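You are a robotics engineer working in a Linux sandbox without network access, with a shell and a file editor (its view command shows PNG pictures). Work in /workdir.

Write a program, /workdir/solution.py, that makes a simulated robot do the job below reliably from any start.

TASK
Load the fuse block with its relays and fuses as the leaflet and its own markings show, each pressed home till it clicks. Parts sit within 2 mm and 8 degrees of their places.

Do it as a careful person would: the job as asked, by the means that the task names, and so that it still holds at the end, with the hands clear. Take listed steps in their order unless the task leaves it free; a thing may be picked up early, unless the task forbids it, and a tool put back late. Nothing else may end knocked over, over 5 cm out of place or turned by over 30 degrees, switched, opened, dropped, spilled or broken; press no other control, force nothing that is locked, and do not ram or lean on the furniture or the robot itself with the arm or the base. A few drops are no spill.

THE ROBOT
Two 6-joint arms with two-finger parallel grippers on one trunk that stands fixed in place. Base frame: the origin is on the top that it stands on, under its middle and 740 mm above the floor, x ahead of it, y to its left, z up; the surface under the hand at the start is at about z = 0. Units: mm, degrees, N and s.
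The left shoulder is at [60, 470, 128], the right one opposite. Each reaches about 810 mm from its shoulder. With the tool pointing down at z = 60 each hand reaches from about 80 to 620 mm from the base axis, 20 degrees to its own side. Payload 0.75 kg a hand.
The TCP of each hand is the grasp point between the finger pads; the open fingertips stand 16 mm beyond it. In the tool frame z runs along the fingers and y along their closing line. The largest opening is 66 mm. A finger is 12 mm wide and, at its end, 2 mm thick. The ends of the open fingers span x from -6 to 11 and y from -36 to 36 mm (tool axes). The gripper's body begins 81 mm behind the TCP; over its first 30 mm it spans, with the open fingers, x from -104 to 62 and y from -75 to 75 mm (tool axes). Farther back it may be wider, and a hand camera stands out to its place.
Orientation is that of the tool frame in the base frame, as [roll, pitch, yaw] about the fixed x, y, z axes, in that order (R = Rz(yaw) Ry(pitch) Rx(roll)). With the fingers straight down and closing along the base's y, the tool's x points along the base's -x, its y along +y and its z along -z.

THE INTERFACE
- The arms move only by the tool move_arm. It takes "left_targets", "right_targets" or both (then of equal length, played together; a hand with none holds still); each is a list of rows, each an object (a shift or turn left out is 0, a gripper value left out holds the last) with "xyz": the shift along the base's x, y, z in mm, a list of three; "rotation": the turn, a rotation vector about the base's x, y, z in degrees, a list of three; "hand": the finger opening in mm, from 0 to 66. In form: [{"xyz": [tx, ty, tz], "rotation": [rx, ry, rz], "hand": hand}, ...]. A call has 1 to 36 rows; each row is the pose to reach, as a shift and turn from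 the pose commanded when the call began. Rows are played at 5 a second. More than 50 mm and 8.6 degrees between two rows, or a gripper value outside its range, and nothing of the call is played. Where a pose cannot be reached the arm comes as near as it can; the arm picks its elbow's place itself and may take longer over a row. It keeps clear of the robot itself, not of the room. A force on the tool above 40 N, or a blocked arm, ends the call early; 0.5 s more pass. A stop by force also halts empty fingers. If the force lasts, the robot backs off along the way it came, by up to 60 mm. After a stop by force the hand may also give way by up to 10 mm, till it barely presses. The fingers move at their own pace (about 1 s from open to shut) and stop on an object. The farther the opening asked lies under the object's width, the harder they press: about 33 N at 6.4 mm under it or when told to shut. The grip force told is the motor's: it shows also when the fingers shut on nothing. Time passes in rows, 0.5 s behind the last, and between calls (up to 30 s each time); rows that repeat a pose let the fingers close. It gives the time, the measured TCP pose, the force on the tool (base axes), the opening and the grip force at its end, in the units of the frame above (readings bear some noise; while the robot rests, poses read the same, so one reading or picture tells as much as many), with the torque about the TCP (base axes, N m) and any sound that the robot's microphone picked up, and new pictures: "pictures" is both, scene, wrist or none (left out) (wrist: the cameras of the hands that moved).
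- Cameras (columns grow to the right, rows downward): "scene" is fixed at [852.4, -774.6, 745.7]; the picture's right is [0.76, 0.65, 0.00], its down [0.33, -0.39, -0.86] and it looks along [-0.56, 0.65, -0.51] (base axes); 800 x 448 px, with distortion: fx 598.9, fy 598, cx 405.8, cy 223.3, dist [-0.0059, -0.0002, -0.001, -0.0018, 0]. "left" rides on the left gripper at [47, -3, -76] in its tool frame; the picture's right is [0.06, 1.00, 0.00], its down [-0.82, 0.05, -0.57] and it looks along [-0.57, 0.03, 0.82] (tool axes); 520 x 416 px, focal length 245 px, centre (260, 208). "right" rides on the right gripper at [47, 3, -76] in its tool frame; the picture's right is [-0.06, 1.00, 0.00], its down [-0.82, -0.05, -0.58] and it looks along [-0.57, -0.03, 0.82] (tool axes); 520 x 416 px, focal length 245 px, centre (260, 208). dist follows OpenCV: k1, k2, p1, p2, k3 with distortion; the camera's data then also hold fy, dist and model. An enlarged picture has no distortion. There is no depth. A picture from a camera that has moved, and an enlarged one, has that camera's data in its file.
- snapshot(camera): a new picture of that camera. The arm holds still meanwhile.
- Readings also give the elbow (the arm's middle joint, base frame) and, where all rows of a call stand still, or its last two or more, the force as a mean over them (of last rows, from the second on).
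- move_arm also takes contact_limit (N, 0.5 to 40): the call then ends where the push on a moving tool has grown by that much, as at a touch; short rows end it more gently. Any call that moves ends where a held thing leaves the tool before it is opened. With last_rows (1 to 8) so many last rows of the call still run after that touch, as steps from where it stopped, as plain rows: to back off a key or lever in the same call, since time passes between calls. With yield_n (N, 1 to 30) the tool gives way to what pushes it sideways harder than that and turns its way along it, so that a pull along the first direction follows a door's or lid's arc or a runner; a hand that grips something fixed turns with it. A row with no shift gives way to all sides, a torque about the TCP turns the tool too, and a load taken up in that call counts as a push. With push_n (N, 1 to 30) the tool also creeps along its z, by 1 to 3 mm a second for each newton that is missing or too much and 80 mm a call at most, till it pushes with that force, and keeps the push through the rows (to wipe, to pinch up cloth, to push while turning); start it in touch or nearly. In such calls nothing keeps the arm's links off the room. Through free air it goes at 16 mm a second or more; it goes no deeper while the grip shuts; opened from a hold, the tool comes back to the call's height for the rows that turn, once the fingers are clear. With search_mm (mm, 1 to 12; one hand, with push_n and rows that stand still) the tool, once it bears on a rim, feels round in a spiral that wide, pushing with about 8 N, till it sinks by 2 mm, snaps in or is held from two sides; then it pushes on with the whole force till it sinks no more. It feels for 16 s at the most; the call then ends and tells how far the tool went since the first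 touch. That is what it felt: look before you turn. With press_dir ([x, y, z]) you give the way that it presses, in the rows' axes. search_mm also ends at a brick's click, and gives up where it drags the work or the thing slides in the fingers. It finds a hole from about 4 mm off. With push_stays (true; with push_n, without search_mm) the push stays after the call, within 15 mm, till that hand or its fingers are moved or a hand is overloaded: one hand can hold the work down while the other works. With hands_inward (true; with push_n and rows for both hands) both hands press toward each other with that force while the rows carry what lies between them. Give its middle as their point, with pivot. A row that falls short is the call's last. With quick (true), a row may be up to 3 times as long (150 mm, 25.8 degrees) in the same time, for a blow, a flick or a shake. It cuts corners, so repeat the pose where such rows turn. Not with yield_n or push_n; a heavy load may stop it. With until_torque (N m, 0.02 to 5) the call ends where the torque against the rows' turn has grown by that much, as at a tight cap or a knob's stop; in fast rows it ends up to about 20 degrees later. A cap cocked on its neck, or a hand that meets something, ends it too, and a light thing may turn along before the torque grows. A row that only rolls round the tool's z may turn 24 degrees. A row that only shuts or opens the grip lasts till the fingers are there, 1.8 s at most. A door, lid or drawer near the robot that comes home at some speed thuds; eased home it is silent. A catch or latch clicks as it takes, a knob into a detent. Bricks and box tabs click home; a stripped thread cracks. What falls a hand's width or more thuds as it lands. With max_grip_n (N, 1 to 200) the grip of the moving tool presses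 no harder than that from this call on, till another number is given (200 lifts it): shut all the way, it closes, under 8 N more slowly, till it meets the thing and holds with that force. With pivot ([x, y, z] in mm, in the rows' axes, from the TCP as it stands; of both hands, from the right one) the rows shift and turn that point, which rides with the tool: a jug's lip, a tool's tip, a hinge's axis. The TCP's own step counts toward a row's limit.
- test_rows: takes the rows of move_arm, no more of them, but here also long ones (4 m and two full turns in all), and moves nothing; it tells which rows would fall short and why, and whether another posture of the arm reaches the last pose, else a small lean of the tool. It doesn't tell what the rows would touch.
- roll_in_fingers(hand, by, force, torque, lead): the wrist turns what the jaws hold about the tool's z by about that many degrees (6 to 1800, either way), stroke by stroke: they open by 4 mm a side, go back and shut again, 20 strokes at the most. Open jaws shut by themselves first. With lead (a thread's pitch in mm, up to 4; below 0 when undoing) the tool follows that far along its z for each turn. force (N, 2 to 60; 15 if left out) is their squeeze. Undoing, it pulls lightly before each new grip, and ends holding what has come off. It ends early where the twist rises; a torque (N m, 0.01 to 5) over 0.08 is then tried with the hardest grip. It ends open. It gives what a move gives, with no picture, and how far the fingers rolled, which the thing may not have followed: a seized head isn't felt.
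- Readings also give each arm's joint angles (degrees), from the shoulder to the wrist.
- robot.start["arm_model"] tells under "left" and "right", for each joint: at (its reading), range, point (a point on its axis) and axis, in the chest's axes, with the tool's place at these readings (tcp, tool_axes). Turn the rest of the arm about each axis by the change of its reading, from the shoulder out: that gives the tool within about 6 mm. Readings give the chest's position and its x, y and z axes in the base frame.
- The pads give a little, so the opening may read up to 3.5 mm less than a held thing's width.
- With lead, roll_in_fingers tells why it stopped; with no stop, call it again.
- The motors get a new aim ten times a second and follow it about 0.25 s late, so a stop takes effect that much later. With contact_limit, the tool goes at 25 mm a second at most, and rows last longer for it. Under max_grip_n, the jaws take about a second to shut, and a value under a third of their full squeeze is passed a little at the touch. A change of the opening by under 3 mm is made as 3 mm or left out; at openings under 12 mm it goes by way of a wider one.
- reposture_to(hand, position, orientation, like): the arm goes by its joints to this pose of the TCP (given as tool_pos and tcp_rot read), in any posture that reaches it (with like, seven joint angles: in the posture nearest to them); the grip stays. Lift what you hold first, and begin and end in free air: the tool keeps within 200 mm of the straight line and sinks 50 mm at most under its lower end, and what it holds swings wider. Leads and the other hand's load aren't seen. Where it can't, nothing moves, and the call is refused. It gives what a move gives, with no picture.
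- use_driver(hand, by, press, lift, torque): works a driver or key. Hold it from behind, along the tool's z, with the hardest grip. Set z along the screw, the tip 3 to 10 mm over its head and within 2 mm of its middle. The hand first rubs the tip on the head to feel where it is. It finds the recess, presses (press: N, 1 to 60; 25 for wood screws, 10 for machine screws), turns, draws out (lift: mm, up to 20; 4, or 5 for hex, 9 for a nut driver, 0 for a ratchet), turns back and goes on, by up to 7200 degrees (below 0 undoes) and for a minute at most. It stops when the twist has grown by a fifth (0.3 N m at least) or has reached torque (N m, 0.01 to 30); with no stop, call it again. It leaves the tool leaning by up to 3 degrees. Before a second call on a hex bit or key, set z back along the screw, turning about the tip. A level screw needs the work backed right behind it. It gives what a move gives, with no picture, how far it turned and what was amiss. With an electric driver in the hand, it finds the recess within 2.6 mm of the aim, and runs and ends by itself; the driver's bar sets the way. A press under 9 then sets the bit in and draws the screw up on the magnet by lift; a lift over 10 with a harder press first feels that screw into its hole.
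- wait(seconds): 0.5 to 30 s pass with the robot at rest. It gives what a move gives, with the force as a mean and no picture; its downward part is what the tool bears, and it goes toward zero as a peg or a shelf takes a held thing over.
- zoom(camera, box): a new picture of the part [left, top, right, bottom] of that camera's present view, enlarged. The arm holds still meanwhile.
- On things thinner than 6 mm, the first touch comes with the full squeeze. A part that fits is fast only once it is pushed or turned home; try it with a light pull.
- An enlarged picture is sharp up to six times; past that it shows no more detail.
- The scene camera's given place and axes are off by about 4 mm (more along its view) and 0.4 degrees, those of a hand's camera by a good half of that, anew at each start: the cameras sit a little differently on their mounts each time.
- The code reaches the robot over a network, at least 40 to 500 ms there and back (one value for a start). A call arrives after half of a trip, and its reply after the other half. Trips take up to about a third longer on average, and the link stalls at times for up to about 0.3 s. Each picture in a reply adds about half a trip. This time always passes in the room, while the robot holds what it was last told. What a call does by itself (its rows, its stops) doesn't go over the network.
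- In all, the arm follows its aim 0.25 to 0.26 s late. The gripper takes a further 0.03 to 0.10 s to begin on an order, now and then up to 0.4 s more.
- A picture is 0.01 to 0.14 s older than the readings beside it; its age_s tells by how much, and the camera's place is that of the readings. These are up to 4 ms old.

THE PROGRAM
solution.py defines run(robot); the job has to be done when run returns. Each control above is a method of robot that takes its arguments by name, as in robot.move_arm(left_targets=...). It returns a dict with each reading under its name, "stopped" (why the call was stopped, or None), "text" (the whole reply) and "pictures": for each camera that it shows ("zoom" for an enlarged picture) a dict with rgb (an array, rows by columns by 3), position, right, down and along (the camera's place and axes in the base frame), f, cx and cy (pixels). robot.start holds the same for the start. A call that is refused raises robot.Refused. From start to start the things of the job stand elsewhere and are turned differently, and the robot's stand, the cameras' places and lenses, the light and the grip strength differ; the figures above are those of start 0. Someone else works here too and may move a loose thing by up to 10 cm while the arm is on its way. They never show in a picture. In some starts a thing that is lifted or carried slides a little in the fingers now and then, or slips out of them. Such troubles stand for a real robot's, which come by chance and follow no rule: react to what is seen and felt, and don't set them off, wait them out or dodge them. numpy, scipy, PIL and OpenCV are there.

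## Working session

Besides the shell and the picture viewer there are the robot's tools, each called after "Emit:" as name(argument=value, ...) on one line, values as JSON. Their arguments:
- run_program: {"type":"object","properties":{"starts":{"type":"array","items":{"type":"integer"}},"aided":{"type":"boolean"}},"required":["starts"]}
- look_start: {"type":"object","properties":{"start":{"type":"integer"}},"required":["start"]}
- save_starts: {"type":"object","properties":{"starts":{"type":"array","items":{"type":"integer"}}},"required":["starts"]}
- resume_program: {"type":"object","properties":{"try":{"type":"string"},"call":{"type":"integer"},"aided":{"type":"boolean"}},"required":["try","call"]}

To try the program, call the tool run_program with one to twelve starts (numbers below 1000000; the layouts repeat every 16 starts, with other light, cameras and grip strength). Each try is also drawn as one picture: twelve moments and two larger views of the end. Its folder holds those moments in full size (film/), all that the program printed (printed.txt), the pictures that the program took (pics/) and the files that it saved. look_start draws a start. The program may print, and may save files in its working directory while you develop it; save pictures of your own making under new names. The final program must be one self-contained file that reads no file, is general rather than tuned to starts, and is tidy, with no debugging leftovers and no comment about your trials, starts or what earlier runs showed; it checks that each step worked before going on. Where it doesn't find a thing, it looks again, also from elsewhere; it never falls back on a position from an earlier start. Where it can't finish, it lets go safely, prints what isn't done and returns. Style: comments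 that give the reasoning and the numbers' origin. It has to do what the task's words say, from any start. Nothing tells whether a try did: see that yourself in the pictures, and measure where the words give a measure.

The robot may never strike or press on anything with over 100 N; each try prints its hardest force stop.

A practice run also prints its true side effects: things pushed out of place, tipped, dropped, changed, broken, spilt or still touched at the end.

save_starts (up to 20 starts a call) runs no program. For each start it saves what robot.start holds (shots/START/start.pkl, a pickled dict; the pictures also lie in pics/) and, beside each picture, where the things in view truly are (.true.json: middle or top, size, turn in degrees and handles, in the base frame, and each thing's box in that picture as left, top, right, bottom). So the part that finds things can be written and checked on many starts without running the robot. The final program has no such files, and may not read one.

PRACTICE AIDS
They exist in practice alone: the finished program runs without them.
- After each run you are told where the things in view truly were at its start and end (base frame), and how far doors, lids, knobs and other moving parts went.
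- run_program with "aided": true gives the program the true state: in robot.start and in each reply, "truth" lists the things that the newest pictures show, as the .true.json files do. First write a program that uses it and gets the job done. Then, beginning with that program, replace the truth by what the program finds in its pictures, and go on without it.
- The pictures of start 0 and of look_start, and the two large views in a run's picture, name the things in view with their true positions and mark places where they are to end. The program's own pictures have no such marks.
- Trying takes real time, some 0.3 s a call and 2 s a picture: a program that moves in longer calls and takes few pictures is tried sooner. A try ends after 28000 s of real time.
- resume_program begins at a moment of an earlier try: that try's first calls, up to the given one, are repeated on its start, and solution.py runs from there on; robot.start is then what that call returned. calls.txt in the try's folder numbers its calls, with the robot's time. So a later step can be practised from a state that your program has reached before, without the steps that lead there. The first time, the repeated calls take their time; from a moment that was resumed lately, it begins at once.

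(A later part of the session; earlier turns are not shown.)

```bash
cd /workdir && sed -n 1,420p solution.py
```

```text
"""Load the fuse block: cube relays, micro relays, maxi fuses, cartridge fuses.

The arms read their pose several millimetres and degrees wrong, so all that
matters is measured in the hand's own camera: the block by the lettering on its
deck, a part by the lettering on its top.

Lengths are in mm.  Poses are 4x4 matrices in the block's frame: the origin is
on the bench under the block's middle, u runs along the lettering, v up the
lettering and z up.  A part's frame lies in the middle of its top face.
"""
from collections import namedtuple
from functools import lru_cache
from itertools import chain, product

import cv2
import numpy as np
from scipy.linalg import block_diag
from scipy.spatial.transform import Rotation as Rot

# ------------------------------------------------------------------ the product
# The sizes in this section were measured on the block and its parts.

# size: along u, v and z, blades included.  body: its height without them.  stored, seated:
# the height of the top in a tray and when home.  mouth: the height of the socket's opening.
# push: the newtons with which it is started there; a relay's long blades jam under more.
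Kind = namedtuple('Kind', 'name size body stored seated mouth push')
CUBE = Kind('cube relay', (28, 28, 37), 26, 40.2, 73.3, 46, 11)
MICRO = Kind('micro relay', (23, 15.5, 37), 26, 40.2, 73.3, 46, 11)
MAXI = Kind('maxi fuse', (29, 9, 33), 21, 36.1, 69.3, 46, 20)
CARTRIDGE = Kind('cartridge fuse', (14, 12, 27), 27, 37.1, 61.3, 42, 20)
STEPS = (CUBE, MICRO, MAXI, CARTRIDGE)  # the leaflet's steps 2 to 5

# ink: 1 for light lettering, -1 for dark.  scale: the lettering's size along u
# and v against the same word on the deck.  lift: how far up v it is centred.
Part = namedtuple('Part', 'kind text colour ink scale lift')
PARTS = (
    Part(CUBE, 'FAN', 'black', 1, (1.061, 1.070), 3.5),
    Part(CUBE, 'PUMP', 'grey', -1, (.829, .815), 3.5),
    Part(CUBE, 'MAIN', 'blue', 1, (.831, .837), 3.5),
    Part(CUBE, 'START', 'brown', 1, (.825, .835), 3.5),
    Part(MICRO, 'HORN', 'white', -1, (.666, .649), .3),
    Part(MICRO, 'FOG', 'green', 1, (.792, .786), .3),
    Part(MICRO, 'WIPE', 'black', 1, (.665, .667), .3),
    Part(MAXI, '20', 'yellow', -1, (.826, .825), 0),
    Part(MAXI, '40', 'orange', -1, (.827, .821), 0),
    Part(MAXI, '50', 'red', 1, (.838, .831), 0),
    Part(MAXI, '60', 'blue', 1, (.840, .819), 0),
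    Part(CARTRIDGE, '20', 'blue', 1, (.972, .967), 0),
    Part(CARTRIDGE, '30', 'pink', -1, (.961, .960), 0),
    Part(CARTRIDGE, '40', 'green', 1, (.973, .967), 0),
    Part(CARTRIDGE, '50', 'red', 1, (.973, .964), 0),
    Part(CARTRIDGE, '60', 'yellow', -1, (.978, .955), 0),
)
COLOURS = {  # as the hands' cameras see them in middling light
    'black': (37, 35, 32), 'grey': (88, 82, 78), 'white': (144, 128, 112), 'brown': (72, 47, 33),
    'red': (129, 34, 27), 'orange': (159, 72, 23), 'yellow': (150, 113, 17), 'green': (44, 89, 45),
    'blue': (41, 65, 115), 'pink': (156, 80, 95), 'brass': (130, 98, 28),
}

# Each socket takes the part that bears the word printed beside it on the deck.
Socket = namedtuple('Socket', 'part u v label_v')
DECK = 34.0
SOCKETS = tuple(
    Socket(next(p for p in PARTS if (p.kind, p.text) == (kind, text)), first + pitch * i, v, label_v)
    for kind, words, first, pitch, v, label_v in (
        (CUBE, 'FAN PUMP MAIN START', -93, 62, 50, 27.1),
        (MICRO, 'HORN FOG WIPE', -96, 48, -1, -17.65),
        (MAXI, '50 40', 50, 48, -1, -14.4),
        (MAXI, '60 20', 50, 48, -49, -62.4),
        (CARTRIDGE, '30 40 20 50 60 30', -104, 24, -49, -63.87))
    for i, text in enumerate(words.split()))
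LABELS = tuple((s.part.text, s.u, s.label_v) for s in SOCKETS)

TRAYS, TRAY_TOP = ((-250, -5), (250, -5)), 18.5  # bolted down off the block's two ends
FIXTURES = (  # boxes that the hands keep out of: u, v, half length, half width, top
    (0, -4, 156, 85, 7), *((u, v, 7, 7, 14) for u in (-143, 143) for v in (-76, 68)),  # the block's plate and bolts
    (0, 0, 128, 78, DECK), (105, 95, 55, 20, 26), (-137, 15, 10, 6, 28),  # its body, cable and stud
    *((s.u, s.v, s.part.kind.size[0] / 2 + 3, s.part.kind.size[1] / 2 + 3, s.part.kind.mouth) for s in SOCKETS),
    *((u, v, *box) for u, v in TRAYS for box in ((53, 100, TRAY_TOP), (68, 9, 5))),  # the trays and their tabs
)
# The leaflet stands behind the block and its cable, from this v on and within this u, and leans back by 1 in 2.
LEAFLET, LEAFLET_END = 122, 340

# The typeface as strokes (points x,y; capitals are 20 high, strokes 4 wide).
GLYPHS = {
    'A': '1.5,1.5 9,19 16.5,1.5; 5,6.5 13,6.5',
    'E': '14,18 2.5,18 2,2 15,2; 2,10 13.5,10',
    'F': '2,1.5 2,18 12.5,18; 2,9 12.5,9',
    'G': '16.5,15.5 13,18 8,18 3.5,16 2,10.5 3.5,4 7.5,1.5 13,2 17.5,3.5 17.5,9 12,9',
    'H': '2.5,1.5 2.5,18; 14.5,1.5 14.5,18; 1.5,10 15.5,10',
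    'I': '2,1.5 2,18',
    'M': '1.5,1.5 3,18.5 10,2 17,18.5 18.5,1.5',
    'N': '2,1.5 2.5,18.5 15,1 15,18',
    'O': '8.5,18 4,16 2,10 4,3.5 9.5,1.5 16,3.5 18,10 16,16 11,18 8.5,18',
    'P': '2,1.5 2,18 10.5,18 14,16 14,11.5 11,9 1.5,8.5',
    'R': '2,1.5 2,18 11,18 14.5,16 15,12 11.5,9 2,9; 10,9 15,1.5',
    'S': '14.5,16 11,18 6,18 3,16 3.5,11.5 15,8 15.5,4 13,1.5 6,0.5 2,3.5',
    'T': '2,18 15,18; 8.5,18 8.5,1.5',
    'U': '2,18 2,5 4.5,2.5 9,1.5 13,2.5 15,5.5 15,18',
    'W': '2.5,18 7.5,1 13.5,18.5 19.5,1 24.5,18',
    '0': '5,18 3,16 2,8.5 3.5,3 7,1.5 10.5,3 12,9 11,16 9,18 5,18',
    '2': '2.5,16 5.5,18 9.5,18 11.5,15.5 11,12 3,4.5 1.5,2 12.5,2',
    '3': '2,16 6,18.5 11,17 11.5,13 6.5,10 12,7.5 11.5,2.5 5,1.5 1.5,4.5',
    '4': '11.5,1.5 11,18.5 1.5,6 14.5,5.5',
    '5': '11,18 3,18 2.5,10 8.5,11.5 12.5,9 11.5,3 6,1.5 2,4',
    '6': '11,17 6.5,18.5 3.5,16.5 2,10 3.5,3 8,1.5 12,3.5 12,9.5 8.5,11.5 2.5,10',
}
# A word on the deck: its height, and where each letter begins, from its middle.
WORDS = {
    'FAN': (7.40, (-9.99, -4.27, 3.62)),
    'PUMP': (6.58, (-12.92, -6.77, .01, 7.79)),
    'MAIN': (7.43, (-12.94, -4.35, 3.51, 6.33)),
    'START': (5.70, (-13.34, -7.97, -3.20, 2.91, 8.42)),
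    'HORN': (6.72, (-13.15, -6.77, .75, 7.26)),
    'FOG': (7.50, (-10.67, -4.70, 3.45)),
    'WIPE': (7.54, (-13.71, -2.89, -.06, 6.87)),
    '40': (7.48, (-6.02, .15)),
    **{text: (7.48, (-5.62, .15)) for text in ('20', '30', '50', '60')},
}


class Trouble(Exception):
    """A step did not work out; the text says which."""


def name(part):
    return f'{part.colour} {part.kind.name} {part.text}'


def dull(part):
    """Whether it is one of the relays that are as white, grey or black as the trays and the block."""
    return np.ptp(COLOURS[part.colour]) < 35


# ------------------------------------------------------------------------ poses

def pose(rotation=np.eye(3), position=(0, 0, 0)):
    T = np.eye(4)
    T[:3, :3], T[:3, 3] = rotation, position
    return T


def shift(*position):
    return pose(position=position)


def turn(axis, degrees):
    return pose(Rot.from_euler(axis, degrees, degrees=True).as_matrix())


def inv(T):
    return pose(T[:3, :3].T, -T[:3, :3].T @ T[:3, 3])


def apply(T, points):
    return np.asarray(points, float) @ T[:3, :3].T + T[:3, 3]


def from_twist(x):
    """The pose for a shift x[:3] and a rotation vector x[3:] (radians)."""
    return pose(cv2.Rodrigues(np.array(x[3:], float))[0], x[:3])


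def to_twist(T):
    return np.r_[T[:3, 3], Rot.from_matrix(T[:3, :3]).as_rotvec()]


def difference(B, A):
    """The shift and the rotation vector that lead from A to B."""
    return np.r_[B[:3, 3] - A[:3, 3], to_twist(B @ inv(A))[3:]]


def between(A, B, mm, degrees):
    """Poses on the straight way from A to B, at most so far apart; B is the last."""
    way, spin = difference(B, A).reshape(2, 3)
    n = int(max(np.linalg.norm(way) / mm, np.degrees(np.linalg.norm(spin)) / degrees)) + 1
    return [pose(cv2.Rodrigues(spin * i / n)[0] @ A[:3, :3], A[:3, 3] + way * i / n) for i in range(1, n + 1)]


def angle(A, B):
    """The turn from one pose to the other, in degrees."""
    return np.degrees(np.arccos(np.clip((np.trace(A[:3, :3].T @ B[:3, :3]) - 1) / 2, -1, 1)))


def apart(a, b):
    """The level distance between points."""
    return np.linalg.norm(np.asarray(a)[..., :2] - np.asarray(b)[..., :2], axis=-1)


def at_height(T, z):
    return shift(0, 0, z - T[2, 3]) @ T


def aligned(T, row):
    """T, turned the least so that one of its axes lies along the frame's axis of that number."""
    nearest = np.argmax(abs(T[row, :3]))
    spin = Rot.align_vectors([np.eye(3)[row] * np.sign(T[row, nearest])], [T[:3, nearest]])[0]
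    return pose(spin.as_matrix() @ T[:3, :3], T[:3, 3])


def level(T):
    return angle(T, aligned(T, 2)) < 7


def settled(T):
    """A part's measured pose, made level unless it clearly leans."""
    return aligned(T, 2) if level(T) else T


def standing(T):
    return T[2, 2] > .9


def seat(socket):
    return shift(socket.u, socket.v, socket.part.kind.seated)


def in_socket(socket, T):
    """Whether a part with this pose has been started in the socket, the right way round."""
    kind, miss = socket.part.kind, (T - seat(socket))[:3, 3]
    return np.hypot(*miss[:2]) < 4 and angle(T, seat(socket)) < 15 and T[2, 3] < kind.mouth + kind.size[2]


def corners(kind, T, margin=0):
    u, v = np.array(kind.size[:2]) / 2 + margin
    return apply(T, [(a, b, c) for a in (-u, u) for b in (-v, v) for c in (margin, -kind.body)])


def middle_of(kind, T):
    return apply(T, (0, 0, -kind.body / 2))


def twin(T, eye):
    """The other pose in which a part's top looks the same from there: tipped the opposite way."""
    sight = (T[:3, 3] - eye) / np.linalg.norm(T[:3, 3] - eye)
    return pose((np.eye(3) - 2 * np.outer(sight, sight)) @ T[:3, :3] * [1, 1, -1], T[:3, 3])


def above(T, height):
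    """A tool pose, raised within the plane that lies midway between the fingers."""
    up = np.eye(3)[2] - T[2, 1] * T[:3, 1]
    return shift(*height * up / up[2]) @ T


ON_ITS_SIDES = (turn('x', 90), turn('x', -90), turn('y', 90), turn('y', -90))


# ----------------------------------------------------------------------- seeing

class View:
    """A picture.  T, where methods take it, leads from a thing's frame to the camera's."""

    def __init__(self, picture):
        self.rgb = picture['rgb']
        self.grey = cv2.cvtColor(self.rgb, cv2.COLOR_RGB2GRAY).astype('f4')
        self.f, self.centre = picture['f'], np.array([picture['cx'], picture['cy']])
        axes = np.array([picture['right'], picture['down'], picture['along']]).T
        self.given = pose(Rot.from_matrix(axes).as_matrix(), picture['position'])

    def project(self, T, points):
        X = apply(T, points)
        return X[..., :2] / np.maximum(X[..., 2:], 1) * self.f + self.centre

    def shows(self, T, points):
        q = self.project(T, points)
        return ((q > 1) & (q < np.array(self.grey.shape[::-1]) - 2)).all(-1) & (apply(T, points)[..., 2] > 10)

    def plan(self, T, centre, half, k, image=None):
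        """The level plane round centre as seen from straight above, k pixels to the mm."""
        q = self.project(T, plane(centre, half, k)).astype('f4')
        return cv2.remap(self.grey if image is None else image, q[..., 0], q[..., 1], cv2.INTER_LINEAR)

    def paint_out(self, T, points):
        """Covers the body with these corners in a colour that no part has."""
        if (apply(T, points)[:, 2] > 10).all():
            outline = cv2.convexHull(self.project(T, points).astype('i4'))
            self.rgb = cv2.fillConvexPoly(self.rgb.copy(), outline, (0, 255, 255))

    def box(self, T, point, radius):
        """The zoom box that holds a ball round the point, enlarged six times at most."""
        size = np.array(self.grey.shape[::-1], float)
        half = size * np.clip(radius * self.f / max(apply(T, point)[2], 1) / size[1], 1 / 12, .5)
        middle = np.clip(self.project(T, point), half, size - half)
        return [int(round(x)) for x in (*(middle - half), *(middle + half))]


def plane(centre, half, k):
    u, v = np.meshgrid(*[np.arange(-round(h * k), round(h * k) + 1) / k for h in half])
    return np.dstack([u, v, 0 * u]) + centre


def blur(image, pixels):
    return cv2.GaussianBlur(image, (0, 0), pixels)


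def lettering(labels, centre, half, k, scale=(1, 1)):
    """Draws words (text, u, v) on the grid of plane(): 1 on the ink, 0 beside it."""
    size, fine = [2 * round(h * k) + 1 for h in half], 5
    image = np.zeros((size[1] * fine, size[0] * fine), 'u1')
    for text, u, v in labels:
        height, starts = WORDS[text]
        width = max(1, round(height / 5 * scale[1] * k * fine) - 1)
        for letter, start in zip(text, starts):
            for stroke in GLYPHS[letter].split(';'):
                P = np.array([p.split(',') for p in stroke.split()], float) * height / 20
                P = (P + [start, -height / 2]) * scale + [u - centre[0], v - centre[1]]
                P = (P * k + np.array(size) / 2) * fine - .5
                cv2.polylines(image, [np.round(P * 16).astype('i4')], False, 255, width, cv2.LINE_AA, 4)
    return cv2.resize(image.astype('f4') / 255, size, interpolation=cv2.INTER_AREA)


def best_match(image, pattern):
    """The highest correlation, and its place in pixels from the image's middle."""
    R = cv2.matchTemplate(image, pattern, cv2.TM_CCOEFF_NORMED)
    _, score, _, (x, y) = cv2.minMaxLoc(R)
    if x in (0, R.shape[1] - 1) or y in (0, R.shape[0] - 1):
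        return 0., np.zeros(2)
    sides = np.array([[R[y, x - 1], R[y - 1, x]], [R[y, x + 1], R[y + 1, x]]])
    between = .5 * (sides[0] - sides[1]) / np.minimum(sides.sum(0) - 2 * score, -1e-9)
    return score, np.array([x, y]) + between - (np.array(R.shape[::-1]) - 1) / 2


def light_strokes(view, T, centre, half, k):
    """A plan of what is white and narrower than 6 mm, as the deck's lettering is."""
    plan = view.plan(T, centre, half, 2 * k, view.rgb.min(2).astype('f4'))
    plan = cv2.morphologyEx(plan, cv2.MORPH_TOPHAT, np.ones((round(6 * k) * 2 + 1,) * 2))
    plan = np.minimum(plan, np.percentile(plan, 99.5))
    return blur(plan, 2.)[::2, ::2] + np.random.default_rng(0).normal(0, .5, plane(centre, half, k).shape[:2]).astype('f4')


DECK_MIDDLE, DECK_HALF = np.array([0, -18, DECK]), np.array([116, 52])  # the span of its lettering


def search_block(view, middle, reach):
    """Poses in the base frame at which the deck's lettering may lie, the likeliest first."""
    k = .5
    plan = light_strokes(view, inv(view.given), (*middle, DECK), (reach + 130,) * 2, k)
    pattern = blur(lettering(LABELS, DECK_MIDDLE, DECK_HALF, k), 1.)
    found = []
    for yaw in range(0, 360, 2):
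        warp = cv2.getRotationMatrix2D(((plan.shape[0] - 1) / 2,) * 2, yaw, 1)
        score, at = best_match(cv2.warpAffine(plan, warp, plan.shape), pattern)
        found.append((score, yaw, shift(*middle, 0) @ turn('z', yaw) @ shift(*(at / k - DECK_MIDDLE[:2]), 0)))
    tops = [f for i, f in enumerate(found) if f[0] >= max(found[(i + j) % len(found)][0] for j in range(-5, 6))]
    return [f[2] for f in sorted(tops, key=lambda f: -f[0])[:3]]


def rough_deck(view, T):
    """Slides all the lettering at once into place: an uncalibrated arm is up to 25 mm and 6 degrees off."""
    k, best = 1., (0, T)
    pattern = blur(lettering(LABELS, DECK_MIDDLE, DECK_HALF, k), 1.)
    eye = inv(T)[:3, 3]
    for rise in range(-16, 17, 8):
        for yaw in range(-6, 7, 2):
            trial = T @ shift(*eye) @ turn('z', yaw) @ shift(*(-eye + [0, 0, rise]))
            score, at = best_match(light_strokes(view, trial, DECK_MIDDLE, DECK_HALF + 36, k), pattern)
            if score > best[0]:
                best = (score, trial @ shift(*at / k, 0))
    return best[1]


@lru_cache(None)
def deck_marks(letters, k):
    """Every run of so many letters on the deck: its middle, its half size, and its ink with 2 mm round it."""
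    marks = []
    for label in LABELS:
        text, u, v = label
        height, starts = WORDS[text]
        edges = (*starts, -starts[0])
        for a, b in zip(edges, edges[letters:]):
            if b - a > 4:  # a lone I could slide along itself
                centre = np.array([u + (a + b) / 2, v, DECK])
                half = np.round(np.array([(b - a) / 2 + .5, height / 2 + 1]) * k) / k
                marks.append((centre, half, lettering([label], centre, half + 2, k)))
    return marks


def fit_points(view, T, points, pixels, noise, prior, spread):
    """Least squares for T.  What the points leave open stays as the prior has it,
    whose spread is that of the camera's own shift and turn."""
    for _ in range(6):
        X = apply(T, points)
        z = X[:, 2:]
        miss = (pixels - view.project(T, points)) * z / view.f
        D = np.stack([np.c_[z / z, 0 * z, -X[:, :1] / z], np.c_[0 * z, z / z, -X[:, 1:2] / z]], 1) @ T[:3, :3]
        J = np.concatenate([D, np.cross(points[:, None], D)], 2)
        weight = 1 / np.hypot(noise, np.linalg.norm(miss, axis=1) / 2)  # stray matches count less
        R = T[:3, :3]
        to_camera = np.block([[R, np.cross(np.eye(3), T[:3, 3]) @ R], [0 * R, R]])
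        A = np.vstack([(J * weight[:, None, None]).reshape(-1, 6), to_camera / spread[:, None]])
        b = np.r_[(miss * weight[:, None]).ravel(), -to_twist(T @ inv(prior)) / spread]
        T = T @ from_twist(np.linalg.lstsq(A, b, rcond=None)[0])
    return T, np.linalg.norm(miss, axis=1)


def fit_deck(view, T, off_mm, off_degrees):
    """Refines T on the deck's letters.  Gives T and how many letters agree with it."""
    prior, spread, k = T, np.array([off_mm] * 3 + [np.radians(off_degrees)] * 3), 4
    # Pairs of letters are told apart from 7 mm off; single ones still show when fingers hide the rest.
    for letters, reach, least in ((2, 7, .72), (2, 3, .72), (1, 1.5, .85), (1, 1, .85)):
        points, pixels = [], []
        for centre, half, ink in deck_marks(letters, k):
            if view.shows(T, centre + [[-half[0], -half[1], 0], [half[0], half[1], 0]]).all():
                plan, pixel = view.plan(T, centre, half + reach, k), apply(T, centre)[2] / view.f
                # One lens is sharp, the next blurs by more than a pixel.
                patterns = [blur(ink, np.hypot(.3, soft * pixel) * k)[2 * k:-2 * k, 2 * k:-2 * k] for soft in (0, .7, 1.2)]
                score, at = max((best_match(plan, pattern) for pattern in patterns), key=lambda match: match[0])
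                if score > least:
                    points.append(centre)
                    pixels.append(view.project(T, centre + [*at / k, 0]))
        if not points:
            return prior, 0
        T, miss = fit_points(view, T, np.array(points), np.array(pixels), reach / 10, prior, spread)
    return T, int((miss < .25).sum())


@lru_cache(None)
def face(part, k):
    """The lettering on a part's top: its middle, half size and pattern."""
    height, starts = WORDS[part.text]
```

```bash
cd /workdir && cat tmp/unused.py; sed -n 420,900p solution.py
```

```text
import ast,re
src=open('solution.py').read(); t=ast.parse(src)
names=set()
for n in ast.walk(t):
    if isinstance(n,(ast.FunctionDef,ast.ClassDef)): names.add(n.name)
for n in t.body:
    if isinstance(n,ast.Assign):
        for x in ast.walk(n.targets[0]):
            if isinstance(x,ast.Name): names.add(x.id)
for n in sorted(names):
    if len(re.findall(r'\b'+n+r'\b',src))<2: print('unused top',n)
for f in ast.walk(t):
    if isinstance(f,ast.FunctionDef):
        st={x.id for x in ast.walk(f) if isinstance(x,ast.Name) and isinstance(x.ctx,ast.Store)}|{a.arg for a in f.args.args}
        ld={x.id for x in ast.walk(f) if isinstance(x,ast.Name) and isinstance(x.ctx,ast.Load)}
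        u=st-ld-{'_','self'}
        if u: print(f.name,u)
attrs=set(re.findall(r'self\.(\w+)',src))
for a in attrs:
    if len(re.findall(r'\.'+a+r'\b',src))<2 and not re.search(r'def '+a,src): print('attr',a)
print(max(map(len,src.splitlines())))
print([ (i+1,l.strip()) for i,l in enumerate(src.splitlines()) if re.search(r'#.*\b(trial|tries|runs?|starts?)\b',l)])
    height, starts = WORDS[part.text]
    centre = np.array([0, part.lift, 0])
    half = np.round((np.array([-starts[0], height / 2]) * part.scale + .8) * k) / k
    return centre, half, lettering([(part.text, 0, part.lift)], centre, half, k, part.scale)


def inked(view, T, part, centre, half, k):
    """A plan of a part's top that keeps only strokes.  The fingers' shadows cross the lettering,
    and taken for ink they would put the blades 4 mm off."""
    plan = blur(view.plan(T, centre, np.add(half, 2), k), .1 * k)
    two_strokes = WORDS[part.text][0] * part.scale[1] * .4
    disc = cv2.getStructuringElement(cv2.MORPH_ELLIPSE, (round(two_strokes * k) | 1,) * 2)
    if part.ink > 0:
        ink = (plan - cv2.morphologyEx(plan, cv2.MORPH_OPEN, disc)) / 100
    else:
        ink = 1 - plan / (cv2.morphologyEx(plan, cv2.MORPH_CLOSE, disc) + 2)
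    return ink[2 * k:-2 * k, 2 * k:-2 * k]


def spot_parts(view, T, middle, half):
    """The parts that stand in a tray round middle, as (score, part, pose, colour).  The colour
    counts as well, since a 50 matches the pattern of a 60 nearly as well as its own."""
    k, found = 3, []
    for part in PARTS:
        centre, size, pattern = face(part, k)
        level = np.array([*middle, part.kind.stored])
        R = cv2.matchTemplate(view.plan(T, level, half, k), part.ink * blur(pattern, .3 * k), cv2.TM_CCOEFF_NORMED)
        places = plane(level - centre, half - size, k)
        for y, x in np.argwhere((R > .7) & (R == cv2.dilate(R, np.ones((8 * k, 8 * k))))):
            colour = np.median(view.plan(T, places[y, x], np.array(part.kind.size[:2]) / 2 - 1, k, view.rgb), (0, 1))
            found.append((R[y, x] + .1 * likeness(colour, COLOURS[part.colour]), part, shift(*places[y, x]), colour))
    return found


def facing(T):
    """The cosine of the angle under which the camera sees a part's top."""
    return inv(T)[2, 3] / np.linalg.norm(T[:3, 3])


def match_face(view, guesses, part, reach, depth):
    """Slides the part's lettering round each guess at its T, by reach along the top and by depth
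    across it.  Gives (score, T), the best first."""
    k, found = 3, []
    centre, half, ink = face(part, k)
    for T in guesses:
        # The lettering matches while its size is right within 2 percent.
        steps = int(depth / max(.04 * np.linalg.norm(T[:3, 3]) * facing(T), .7)) + 1
        for across in np.linspace(-depth, depth, 2 * steps + 1):
            trial = T @ shift(0, 0, across)
            score, at = best_match(inked(view, trial, part, centre, half + reach, k), blur(ink, .4 * k))
            found.append((score, trial @ shift(*at / k, 0)))
    return sorted(found, key=lambda f: -f[0])


def fit_face(view, T, part, spread):
    """Refines a part's T on the lettering of its top.  spread is how far T may be off, in the
    part's axes.  Gives T and the share of the picture's contrast that the lettering explains."""
    k, prior, spread = 6, T, np.r_[spread[:3], np.radians(spread[3:])]
    centre, half, ink = face(part, k)
    X = plane(centre, half, k).reshape(-1, 3)
    for soft in (.7, .7, .5, .5, .4, .4) + (.25,) * 8:
        pattern = blur(ink, soft * k)
        image = blur(inked(view, T, part, centre, half, k), (soft - .08) * k)
        # Brightness and contrast are fitted 2.5 mm at a time.
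        mean, level = blur(pattern, 2.5 * k), blur(image, 2.5 * k)
        gain = (blur(pattern * image, 2.5 * k) - mean * level) / (blur(pattern ** 2, 2.5 * k) - mean ** 2 + 1e-4)
        gain = np.maximum(gain, .02)
        miss = (level + gain * (pattern - mean) - image).ravel()
        slope = np.stack([(g * gain).ravel() for g in np.gradient(pattern, 1 / k)[::-1]], 1)
        ray = X - inv(T)[:3, 3]
        slope = np.c_[slope, -(slope * ray[:, :2]).sum(1) / ray[:, 2]]
        J = np.c_[slope, np.cross(X, slope)]
        noise = 25 * miss.var() + 1e-7  # about 25 neighbouring samples err alike
        T = T @ from_twist(np.linalg.solve(J.T @ J / noise + np.diag(spread ** -2.),
                                           J.T @ miss / noise - to_twist(inv(prior) @ T) / spread ** 2))
    return T, 1 - miss.var() / ((image - level).var() + 1e-7)


def read_face(view, matches, part, spread):
    """The part's T and share, from the best of the matches."""
    best = (np.eye(4), 0)
    for score, T in matches[:4]:
        if score > .4 and best[1] < .85:
            best = max(best, fit_face(view, T, part, spread), key=lambda fit: fit[1])
    return best


def likeness(rgb, colour):
    """How well each pixel has the colour, from 0 to 1.  Light and cameras shift a colour by 0.05 between red
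    and blue, but by only 0.015 in green; shade halves its brightness, and a level under 22 is mere gloss."""
    wanted = np.log(np.maximum(colour, 22) + 15.)
    r, g, b = np.moveaxis(np.log(np.maximum(rgb, 22) + 15.) - wanted, -1, 0)
    vivid = np.ptp(wanted)  # gloss and shade dull the vivid ones
    d = ((r - b) / (.2 + .2 * vivid)) ** 2 + ((g - (r + b) / 2) / (.05 + .1 * vivid)) ** 2 + ((r + g + b) / 1.4) ** 2
    return np.exp(-d / 2).astype('f4')


def spot_colour(view, T, width, colour, middle):
    """Patches of this colour and width in an unenlarged picture, as (score, point)."""
    k, half, size = .7, (260, 320), width / 2 + 3
    points = plane(middle, half, k)
    x, y = np.moveaxis((view.project(T, points) - view.centre) / view.f, -1, 0)
    beside_fingers = (y < -.24) | (abs(x) < .33 + .33 * y)
    clear = cv2.erode((view.shows(T, points) & beside_fingers).astype('u1'), np.ones((9, 9)))
    like = likeness(blur(view.plan(T, middle, half, k, view.rgb), 1), colour)
    ring = np.max([np.roll(blur(like, .4 * size * k), (round(a * k), round(b * k)), (0, 1))
                   for a, b in 28 * np.array([(1, 0), (-1, 0), (0, 1), (0, -1), (.7, .7), (.7, -.7), (-.7, .7), (-.7, -.7)])], 0)
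    R = (blur(like, .6 * size * k) - .5 * ring - .5 * blur(like, 25 * k)) * clear
    return [(float(R[i, j]), points[i, j]) for i, j in np.argwhere((R > .1) & (R == cv2.dilate(R, np.ones((25, 25)))))]


def rectangle(half, outer, k):
    """A light rectangle in a dark one."""
    return blur((abs(plane((0, 0, 0), outer, k)[..., :2]) < half).all(2).astype('f4'), .5 * k)


def match_outline(view, T, kind, colour, floor, by_blades):
    """Fits a lying or upturned body to the patch of this colour near the point on the floor, seen from above;
    by_blades asks for a relay's brass beside it.  Gives the correlation and a pose that has this outline."""
    k, found, reach = 2, [], 44 if by_blades else 28
    brass = (likeness(blur(view.rgb, .7), COLOURS['brass']) > .35).astype('f4')
    for R in (turn('x', 180), turn('x', 90), turn('y', 90)):
        half = abs(R[:3, :3]) @ (*kind.size[:2], kind.body) / 2
        blades = apply(R, (0, 0, -kind.size[2] / 2)) - (0, 0, half[2])
        span = abs(R[:2, :3]) @ np.subtract(kind.size, (8, 9, kind.body)) / 2
        patterns = [rectangle(h, half[:2] + 4, k) for h in (half[:2], span)]
        for yaw in range(0, 360 if by_blades else 180, 5):
            P = shift(*floor) @ shift(0, 0, 2 * half[2]) @ turn('z', yaw)
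            body = likeness(blur(view.plan(T @ P, (0, 0, 0), half[:2] + reach, k, view.rgb), 1), colour)
            # The grain keeps a faint patch from correlating as well as a plain one.
            body += np.random.default_rng(0).normal(0, .12, body.shape)
            metal = view.plan(T @ P, blades, half[:2] + reach, k, brass)
            metal = cv2.morphologyEx(metal, cv2.MORPH_CLOSE, np.ones((10 * k + 1,) * 2))  # fills the gaps between them
            weights = np.float32([1, 1.6 * by_blades])  # the smaller patch counts as much as the larger
            score, at = best_match(np.dstack([body, metal]) * weights, np.dstack(patterns) * weights)
            found.append((score, P @ shift(*at / k, -half[2]) @ R @ shift(0, 0, kind.body / 2)))
    return max(found, key=lambda f: f[0])


def find_pocket(view, T, kind, pocket):
    """Where an empty pocket lies that is expected at that pose: a dark hole in the light tray."""
    k, half = 3, np.array(kind.size[:2]) / 2 + 1.5
    plan = view.plan(T @ at_height(pocket, TRAY_TOP), (0, 0, 0), half + 22, k)
    score, at = best_match(np.maximum(plan, .75 * np.percentile(plan, 70)), -rectangle(half, half + 4, k))
    return pocket @ shift(*at / k, 0) if score > .5 else pocket


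# ---------------------------------------------------------------------- the arms

JOINTS = [0, 1, 3, 4, 5, 6]  # the third of the seven readings is no joint
TIP = 16  # the fingertips stand so far beyond the TCP
STRETCH = 598  # wrist to shoulder: 606 is a straight elbow, where nothing can be steered
# Friction and weight stop each joint short of its aim: by about the first row when it has been
# turning back, by the second when forward.  Each move improves these figures.
LAGS = np.radians([[-.2, -2.4, -.85, -.2, -.2, -.15], [.2, 0, 0, .2, .2, .15]])
STIFFNESS = np.array([200, 220, 350, 65, 85, 70]) * 1000.  # N mm for each radian that a joint is off its aim


class Listening:
    """The robot, with an ear for a click in any of its replies."""

    def __init__(self, robot):
        self.robot, self.start, self.Refused = robot, robot.start, robot.Refused
        self.clicked = False  # since this was last cleared

    def __getattr__(self, control):
        def call(**arguments):
            reply = getattr(self.robot, control)(**arguments)
            self.clicked |= any(line.startswith('heard') and ('snap' in line or 'click' in line)
                                for line in reply['text'].split('\n'))
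            return reply
        return call


class Arm:
    """One arm, steered by its true pose, which it learns from its pictures of the block."""

    def __init__(self, robot, side):
        self.robot, self.side = robot, side
        start = robot.start
        model = start['arm_model'][side]
        chest = pose(Rot.from_matrix(np.array(start['chest axes']).T).as_matrix(), start['chest position'])
        self.zero = np.radians(model['at'])[JOINTS]
        self.limits = np.radians(model['range'])[JOINTS]
        self.points = apply(chest, np.array(model['point'])[JOINTS])
        self.axes = np.array(model['axis'])[JOINTS] @ chest[:3, :3].T
        self.axes /= np.linalg.norm(self.axes, axis=1)[:, None]
        self.home = chest @ pose(Rot.from_matrix(np.array(model['tool_axes']).T).as_matrix(), model['tcp'])
        self.wrist = apply(inv(self.home), self.points[4])
        self.block = np.eye(4)  # the block's pose in the base frame, once it is found
        self.sightings, self.weights, self.misplaced = [], None, np.zeros(6)
        self.read(start)
        self.aim = None  # the joint angles last commanded
        self.halted = False  # whether the last call was stopped or fell short
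        self.knocks = 0  # how many calls in a row the robot has stopped at its force limit
        self.shut = False  # whether the fingers were last told to shut
        self.lags, self.sense = LAGS.copy(), np.ones(6, int)
        self.mount = inv(self.forward(self.q)[0]) @ View(start['pictures'][side]).given
        self.off_centre = []  # how far along the closing line the camera has seen held parts
        # It rests beside its own shoulder and above what stands there, a 200 mm can at the most.
        self.rest = self.inverse(shift(260, 370 * np.sign(self.points[1][1]), 260) @ turn('y', 180), self.q)

    def forward(self, q):
        """The tool's pose at these joint angles, and its Jacobian."""
        T, points, axes = inv(self.block), [], []
        for point, axis, angle in zip(self.points, self.axes, q - self.zero):
            points.append(apply(T, point))
            axes.append(T[:3, :3] @ axis)
            R = cv2.Rodrigues(axis * angle)[0]
            T = T @ pose(R, point - R @ point)
        T = T @ self.home
        return T, np.vstack([np.cross(axes, T[:3, 3] - np.array(points)).T, np.transpose(axes)])

    def inverse(self, goal, q):
        q, weight = np.array(q, float), np.array([1, 1, 1, 200, 200, 200])  # the hand is 200 long
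        for _ in range(60):
            T, J = self.forward(q)
            miss = difference(goal, T) * weight
            if abs(miss).max() < 1e-3:
                break
            J = J * weight[:, None]
            step = np.linalg.solve(J.T @ J + np.eye(6), J.T @ miss)
            q = np.clip(q + step * min(1, .3 / (abs(step).max() + 1e-12)), *self.limits.T)
        return q

    def read(self, reply):
        key = self.side + '_'
        T = pose(Rot.from_euler('xyz', reply[key + 'tcp_rot'], degrees=True).as_matrix(), reply[key + 'tool_pos'])
        self.q = self.inverse(inv(self.block) @ T, np.radians(reply[key + 'joint angles'])[JOINTS])
        self.gap = reply[key + 'finger_gap']
        self.force = self.block[:3, :3].T @ reply[key + 'ft_force']

    # The true joint angles differ from those read by fixed offsets (1 degree near the shoulder, up
    # to 5 in the wrist), by a part that changes with the posture, and by the 10 mm or so that the
    # scene camera misplaced the block.  A Gaussian process over the sightings holds all three.

    @staticmethod
    def covariance(qa, qb):
        near = np.exp(-((qa[:, None] - qb) ** 2).sum(2) / (2 * .45 ** 2))
        return np.kron(1 + .1 * near, np.diag(np.radians([1, 1, 1.3, 2.5, 2, 3]) ** 2))

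    def learn(self, camera):
        """Takes in where the camera truly is now.  The newest sighting is matched exactly."""
        earlier, spread = self.sightings[-39:], np.array([8, 8, 2, 0, 0, 0])
        for _ in range(3):  # the errors are too large for one linear step
            offset = self.offset(self.q)
            T, J = self.forward(self.q + offset)
            self.sightings = earlier + [(self.q, J, difference(camera @ inv(self.mount), T) + J @ offset + self.misplaced)]
            qs, Js, errors = map(np.array, zip(*self.sightings))
            J, S = block_diag(*Js), np.tile(np.diag(spread), (len(qs), 1))
            noise = np.diag([np.radians(.3) ** 2] * 6 * len(earlier) + [1e-9] * 6)
            weights = np.linalg.solve(J @ (self.covariance(qs, qs) + noise) @ J.T + S @ S.T, errors.ravel())
            misplaced = spread * (S.T @ weights)
            self.block = self.block @ shift(*(self.misplaced - misplaced)[:3])
            self.misplaced, self.weights = misplaced, (qs, J.T @ weights)

    def offset(self, q):
        if self.weights is None:
            return np.zeros(6)
        qs, weights = self.weights
        return self.covariance(q[None], qs) @ weights

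    def tool(self):
        return self.forward(self.q + self.offset(self.q))[0]

    def camera(self):
        return self.tool() @ self.mount

    def centred(self, T):
        """The tool pose that has T midway between the fingers: the camera sits up to 5 mm aside on its mount."""
        return T @ shift(0, -np.median(self.off_centre or [0]), 0)

    def joints(self, T, near):
        """The readings at which the tool truly has the pose T."""
        true = q = self.inverse(T, near)
        for _ in range(3):
            q = true - self.offset(q)
        return q

    def shoulder(self):
        return apply(inv(self.block), self.points[1])

    def stretch(self, T):
        return np.linalg.norm(apply(T, self.wrist) - self.shoulder())

    def within_reach(self, T):
        """T, drawn level toward the shoulder as far as the arm's length asks."""
        way = apply(T, self.wrist) - self.shoulder()
        level = np.hypot(*way[:2])
        over = max(0, level - np.sqrt(max(STRETCH ** 2 - way[2] ** 2, 0)))
        return shift(*(-way[:2] * over / level), 0) @ T

    def posture(self, T):
        """The joint angles for T with the wrist well bent and no joint near its stop; None if there are none."""
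        for roll in (0, -2, 2):
            q = self.inverse(T, np.r_[self.zero[:5], roll])
            if abs(self.forward(q)[0] - T).max() < .01 and (abs(q[:, None] - self.limits) > .1).all():
                return q if q[4] > .3 and abs(q[3]) < 1.6 else None
        return None

    def down(self, tilt):
        """Fingers down and closing along v, the camera on the shoulder's side; the tilt leans
        the hand toward the shoulder, which lengthens the reach."""
        return turn('z', 0 if self.shoulder()[0] > 0 else 180) @ turn('x', 180) @ turn('y', -tilt)

    def anchor(self):
        """Aims where the tool is.  Rows count from the last aim, which a push or a stop, of either arm,
        shifts by up to 35 mm without telling where; only reposture_to takes a pose outright."""
        T, like = self.block @ self.forward(self.q)[0], np.insert(np.degrees(self.q), 2, 0)
        self.aim = self.q.copy()
        try:
            self.read(self.robot.reposture_to(hand=self.side, position=T[:3, 3].tolist(), like=like.tolist(),
                                              orientation=Rot.from_matrix(T[:3, :3]).as_euler('xyz', degrees=True).tolist()))
        except self.robot.Refused:
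            pass  # at the edge of its reach the robot has put its aim near the tool by itself

    def rows(self, path):
        origin = self.block @ self.forward(self.aim)[0]
        return [{'xyz': (T[:3, 3] - origin[:3, 3]).tolist(),
                 'rotation': np.degrees(to_twist(T @ inv(origin))[3:]).tolist()} for T in path]

    def play(self, aims, hand=None, **options):
        """Sends joint aims as rows, under the limits of 50 mm and 8.6 degrees; 21 rows are less than half a turn."""
        path = [self.block @ self.forward(self.aim)[0]]
        for q in aims:
            path += between(path[-1], self.block @ self.forward(q)[0], 48, 8.4)
        for first in range(1, len(path), 21):
            rows = self.rows(path[first:first + 21])
            if hand is not None:
                rows[0]['hand'], self.shut = float(hand), hand == 0
            reply = self.robot.move_arm(**{self.side + '_targets': rows}, **options)
            self.read(reply)
            stop = reply['stopped'] or ''
            self.halted = bool(stop) or 'out of reach' in reply['text']
            self.knocks = self.knocks + 1 if 'passed its limit' in stop else 0
            if self.halted:
                self.anchor()
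                if 'left the tool' in stop:
                    raise Trouble('it slipped out of the fingers')
                return
            self.aim = self.inverse(inv(self.block) @ path[first:first + 21][-1], self.q)

    def leverage(self, q):
        """The shoulder's lag grows with the level distance of the wrist, which is 470 mm for LAGS."""
        level = np.hypot(*(apply(self.forward(q)[0], self.wrist) - self.shoulder())[:2])
        return np.array([1, level / 470, 1, 1, 1, 1])

    def lead(self, q):
        return self.lags[self.sense, range(6)] * self.leverage(q)

    def move(self, *poses, step=30, **options):
        """Goes straight through the poses, step mm to a row.  Ends within 1 to 3 mm of the last."""
        aims, q, here = [], self.q, self.tool()
        for T in map(self.within_reach, poses):
            turned = np.zeros(6)  # how far each joint has gone in its present sense
            for i, on_the_way in enumerate(between(here, T, step, 6)):
                goal = self.joints(on_the_way, q)
                self.sense = np.where(abs(goal - q) > 3e-4, goal > q, self.sense)
                turned = np.where(turned * (goal - q) > 0, turned, 0) + goal - q
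                if i == 0:
                    aims.append(q + self.lead(q))  # takes up the lags first, or the path would bend
                aims.append(goal + self.lead(goal))
                q = goal
            here = T
        self.play(aims + aims[-1:], **options)
        miss = np.linalg.norm((self.tool() - here)[:3, 3])
        if self.knocks > 1:
            raise Trouble(f'something is in the way of the {self.side} arm')
        if self.halted:
            return
        self.halted = miss > 14  # friction alone leaves 11 at the most
        if not self.halted:
            # More than half a degree at once comes from touching something, not from friction.
            short = np.clip(q - self.q, -.009, .009) * (abs(turned) > .003)
            self.lags[self.sense, range(6)] += .5 * short / self.leverage(q)
            self.lags = np.clip(self.lags, LAGS - .008 - .6 * abs(LAGS), LAGS + .008 + .6 * abs(LAGS))
        if miss > 8:
            self.anchor()  # a blocked arm's aim is shifted too

    def rise(self, height):
        for extra in range(0, 50, 10):  # stretched out, the arm falls short
            if self.tool()[2, 3] > height - 6:
                return
            self.move(at_height(self.tool(), height + extra))
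        raise Trouble(f'the {self.side} hand is caught')

    def aloft(self, T):
        """T, raised so that the hand is over all on the bench however the wrist is turned."""
        height = 220 + np.linalg.norm(self.wrist) - (T[2, :3] @ self.wrist)
        return self.within_reach(at_height(T, max(T[2, 3], height)))

    def swing(self, posture):
        """Rises and turns each joint evenly to these angles; a straight way could run into a joint's stop."""
        self.move(self.aloft(self.tool()))
        self.play(np.linspace(self.q, posture, int(abs(posture - self.q).max() / .1) + 2)[1:])

    def park(self):
        if abs(self.q - self.rest).max() > .1:
            self.swing(self.rest)

    def clear_of_robot(self, hand, spare):
        """Whether these points of the hand keep off the arm's own foot and the trunk, which by test_rows take
        105 and 60 mm round their axes, and pass in front of the camera's pole that stands on the trunk."""
        hand, foot, trunk = apply(self.block, hand), self.points[1], (0, 0)
        return not ((apart(hand, foot) < 105 + spare) & (hand[:, 2] < 90)
                    | (apart(hand, trunk) < 60) & (hand[:, 2] < 50)
                    | (apart(hand, foot) > apart(trunk, foot) - 45) & (hand[:, 0] < 5 + 2 * spare)).any()

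    def meets_robot(self, T):
        """Whether the arm would meet the robot's body on its way down to T, or 6 mm nearer to its foot."""
        inward = (self.shoulder() - T[:3, 3]) * [1, 1, 0]
        poses = at_height(self.tool(), 200), at_height(T, 200), T, shift(*6 * inward / np.linalg.norm(inward)) @ T
        path = [self.block @ self.forward(self.joints(self.within_reach(P), q))[0]
                for P, q in zip(poses, [self.q] + 3 * [self.posture(T)])]
        reply = self.robot.test_rows(**{self.side + '_targets': self.rows(path)})
        return "robot's body" in reply['text']

    def fingers(self, opening, newtons=200):
        self.play([self.aim] * 3, hand=opening, max_grip_n=newtons)

    def holds(self):
        return self.shut and self.gap > 4

    def push_down(self, newtons, rows=1, **options):
        self.play([self.aim] * rows, push_n=newtons, press_dir=[0, 0, -1], **options)
        if not self.halted:
            self.anchor()

    def press(self, T):
        """Presses down from the pose T, ever harder, till it clicks; a fit takes up to 25 N, and the robot
        stops at 40.  Each joint is aimed past its place by what it will give under that force.  Merely
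        aiming lower would tilt the hand by 5 degrees and add a quarter sideways, which jams the blades."""
        q = self.joints(T, self.q)
        give = -self.forward(q + self.offset(q))[1][2] / STIFFNESS
        for newtons in (8, 14, 19, 23, 27, 30, 33):
            self.play([q + newtons * give] * 4)
            if self.robot.clicked or self.halted or self.force[2] > 34:
                break
        self.play([self.q] * 2)

    def look(self, point=None, radius=None):
        """A picture from the hand's camera; with a point, enlarged round it."""
        if point is None:
            return View(self.robot.snapshot(camera=self.side)['pictures'][self.side])
        box = View(self.robot.start['pictures'][self.side]).box(inv(self.camera()), point, radius)
        return View(self.robot.zoom(camera=self.side, box=box)['pictures']['zoom'])


# ---------------------------------------------------------------------- planning

# The gripper's body in the tool's frame: the camera's arm, the fingers' rail and the camera's front edge.
BODY = np.array([(x, y, z) for x in np.linspace(-104, 62, 9) for y in (-35, -12, 12, 35) for z in (-81, -111)]
                + [(x, y, -81) for x in (-35, -12, 12, 35) for y in (-75, -55, 55, 75)]
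                + [(65, y, -63) for y in (-22, 0, 22)])
PAD = np.array([(x, 0, z) for x in np.arange(-5.5, 6) for z in np.arange(-3.5, TIP)])  # a point to each square mm
LEAST_AREA = 45  # a third of the usual grip still holds a few grams
# The tool's turns in a part's frame, each with its tilt off the part's axis: with the fingers on two
# opposite sides of the part, or on its two ends, for one that lies along a wall.
GRIPS = ([(tilt, turn('z', roll) @ turn('x', 180) @ turn('y', -tilt))
          for roll in (0, 180, 90, 270) for tilt in range(-180, 180, 2)]
         + [(90, turn('z', roll) @ turn('x', end)) for roll in range(0, 360, 10) for end in (90, -90)])
SPOTS = np.array([(u, v, 0.) for v in (-165, -235) for u in range(-360, 361, 60)]  # bare bench: before the block
                 + [(u, v, 0.) for u in (-460, -400, 400, 460) for v in range(-60, 181, 60)])  # and beyond the trays

# grip: the tool's pose in the part's frame.  goal: the part's pose afterwards; None to tumble it.
Transfer = namedtuple('Transfer', 'arm grip opening goal')


def finger_points(*gaps):
    """The fingers' outline in the tool's frame: 12 mm wide, 2 mm thick at the end, then thicker."""
    return np.array([(x, side * (gap / 2 + out), TIP - back) for gap in gaps for x in (-6, 6) for side in (-1, 1)
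                     for back in (0, 4, 8, 16, 24, 32) for out in (0, 2 + .3 * back)])


def pad_area(kind, grip):
    """How many square mm of a pad bear on the part's body."""
    return (abs(apply(grip, PAD) + [0, 0, kind.body / 2]) < np.array([*kind.size[:2], kind.body]) / 2).all(1).sum()


def lean(T):
    """How far the fingers are from pointing straight down, in degrees."""
```

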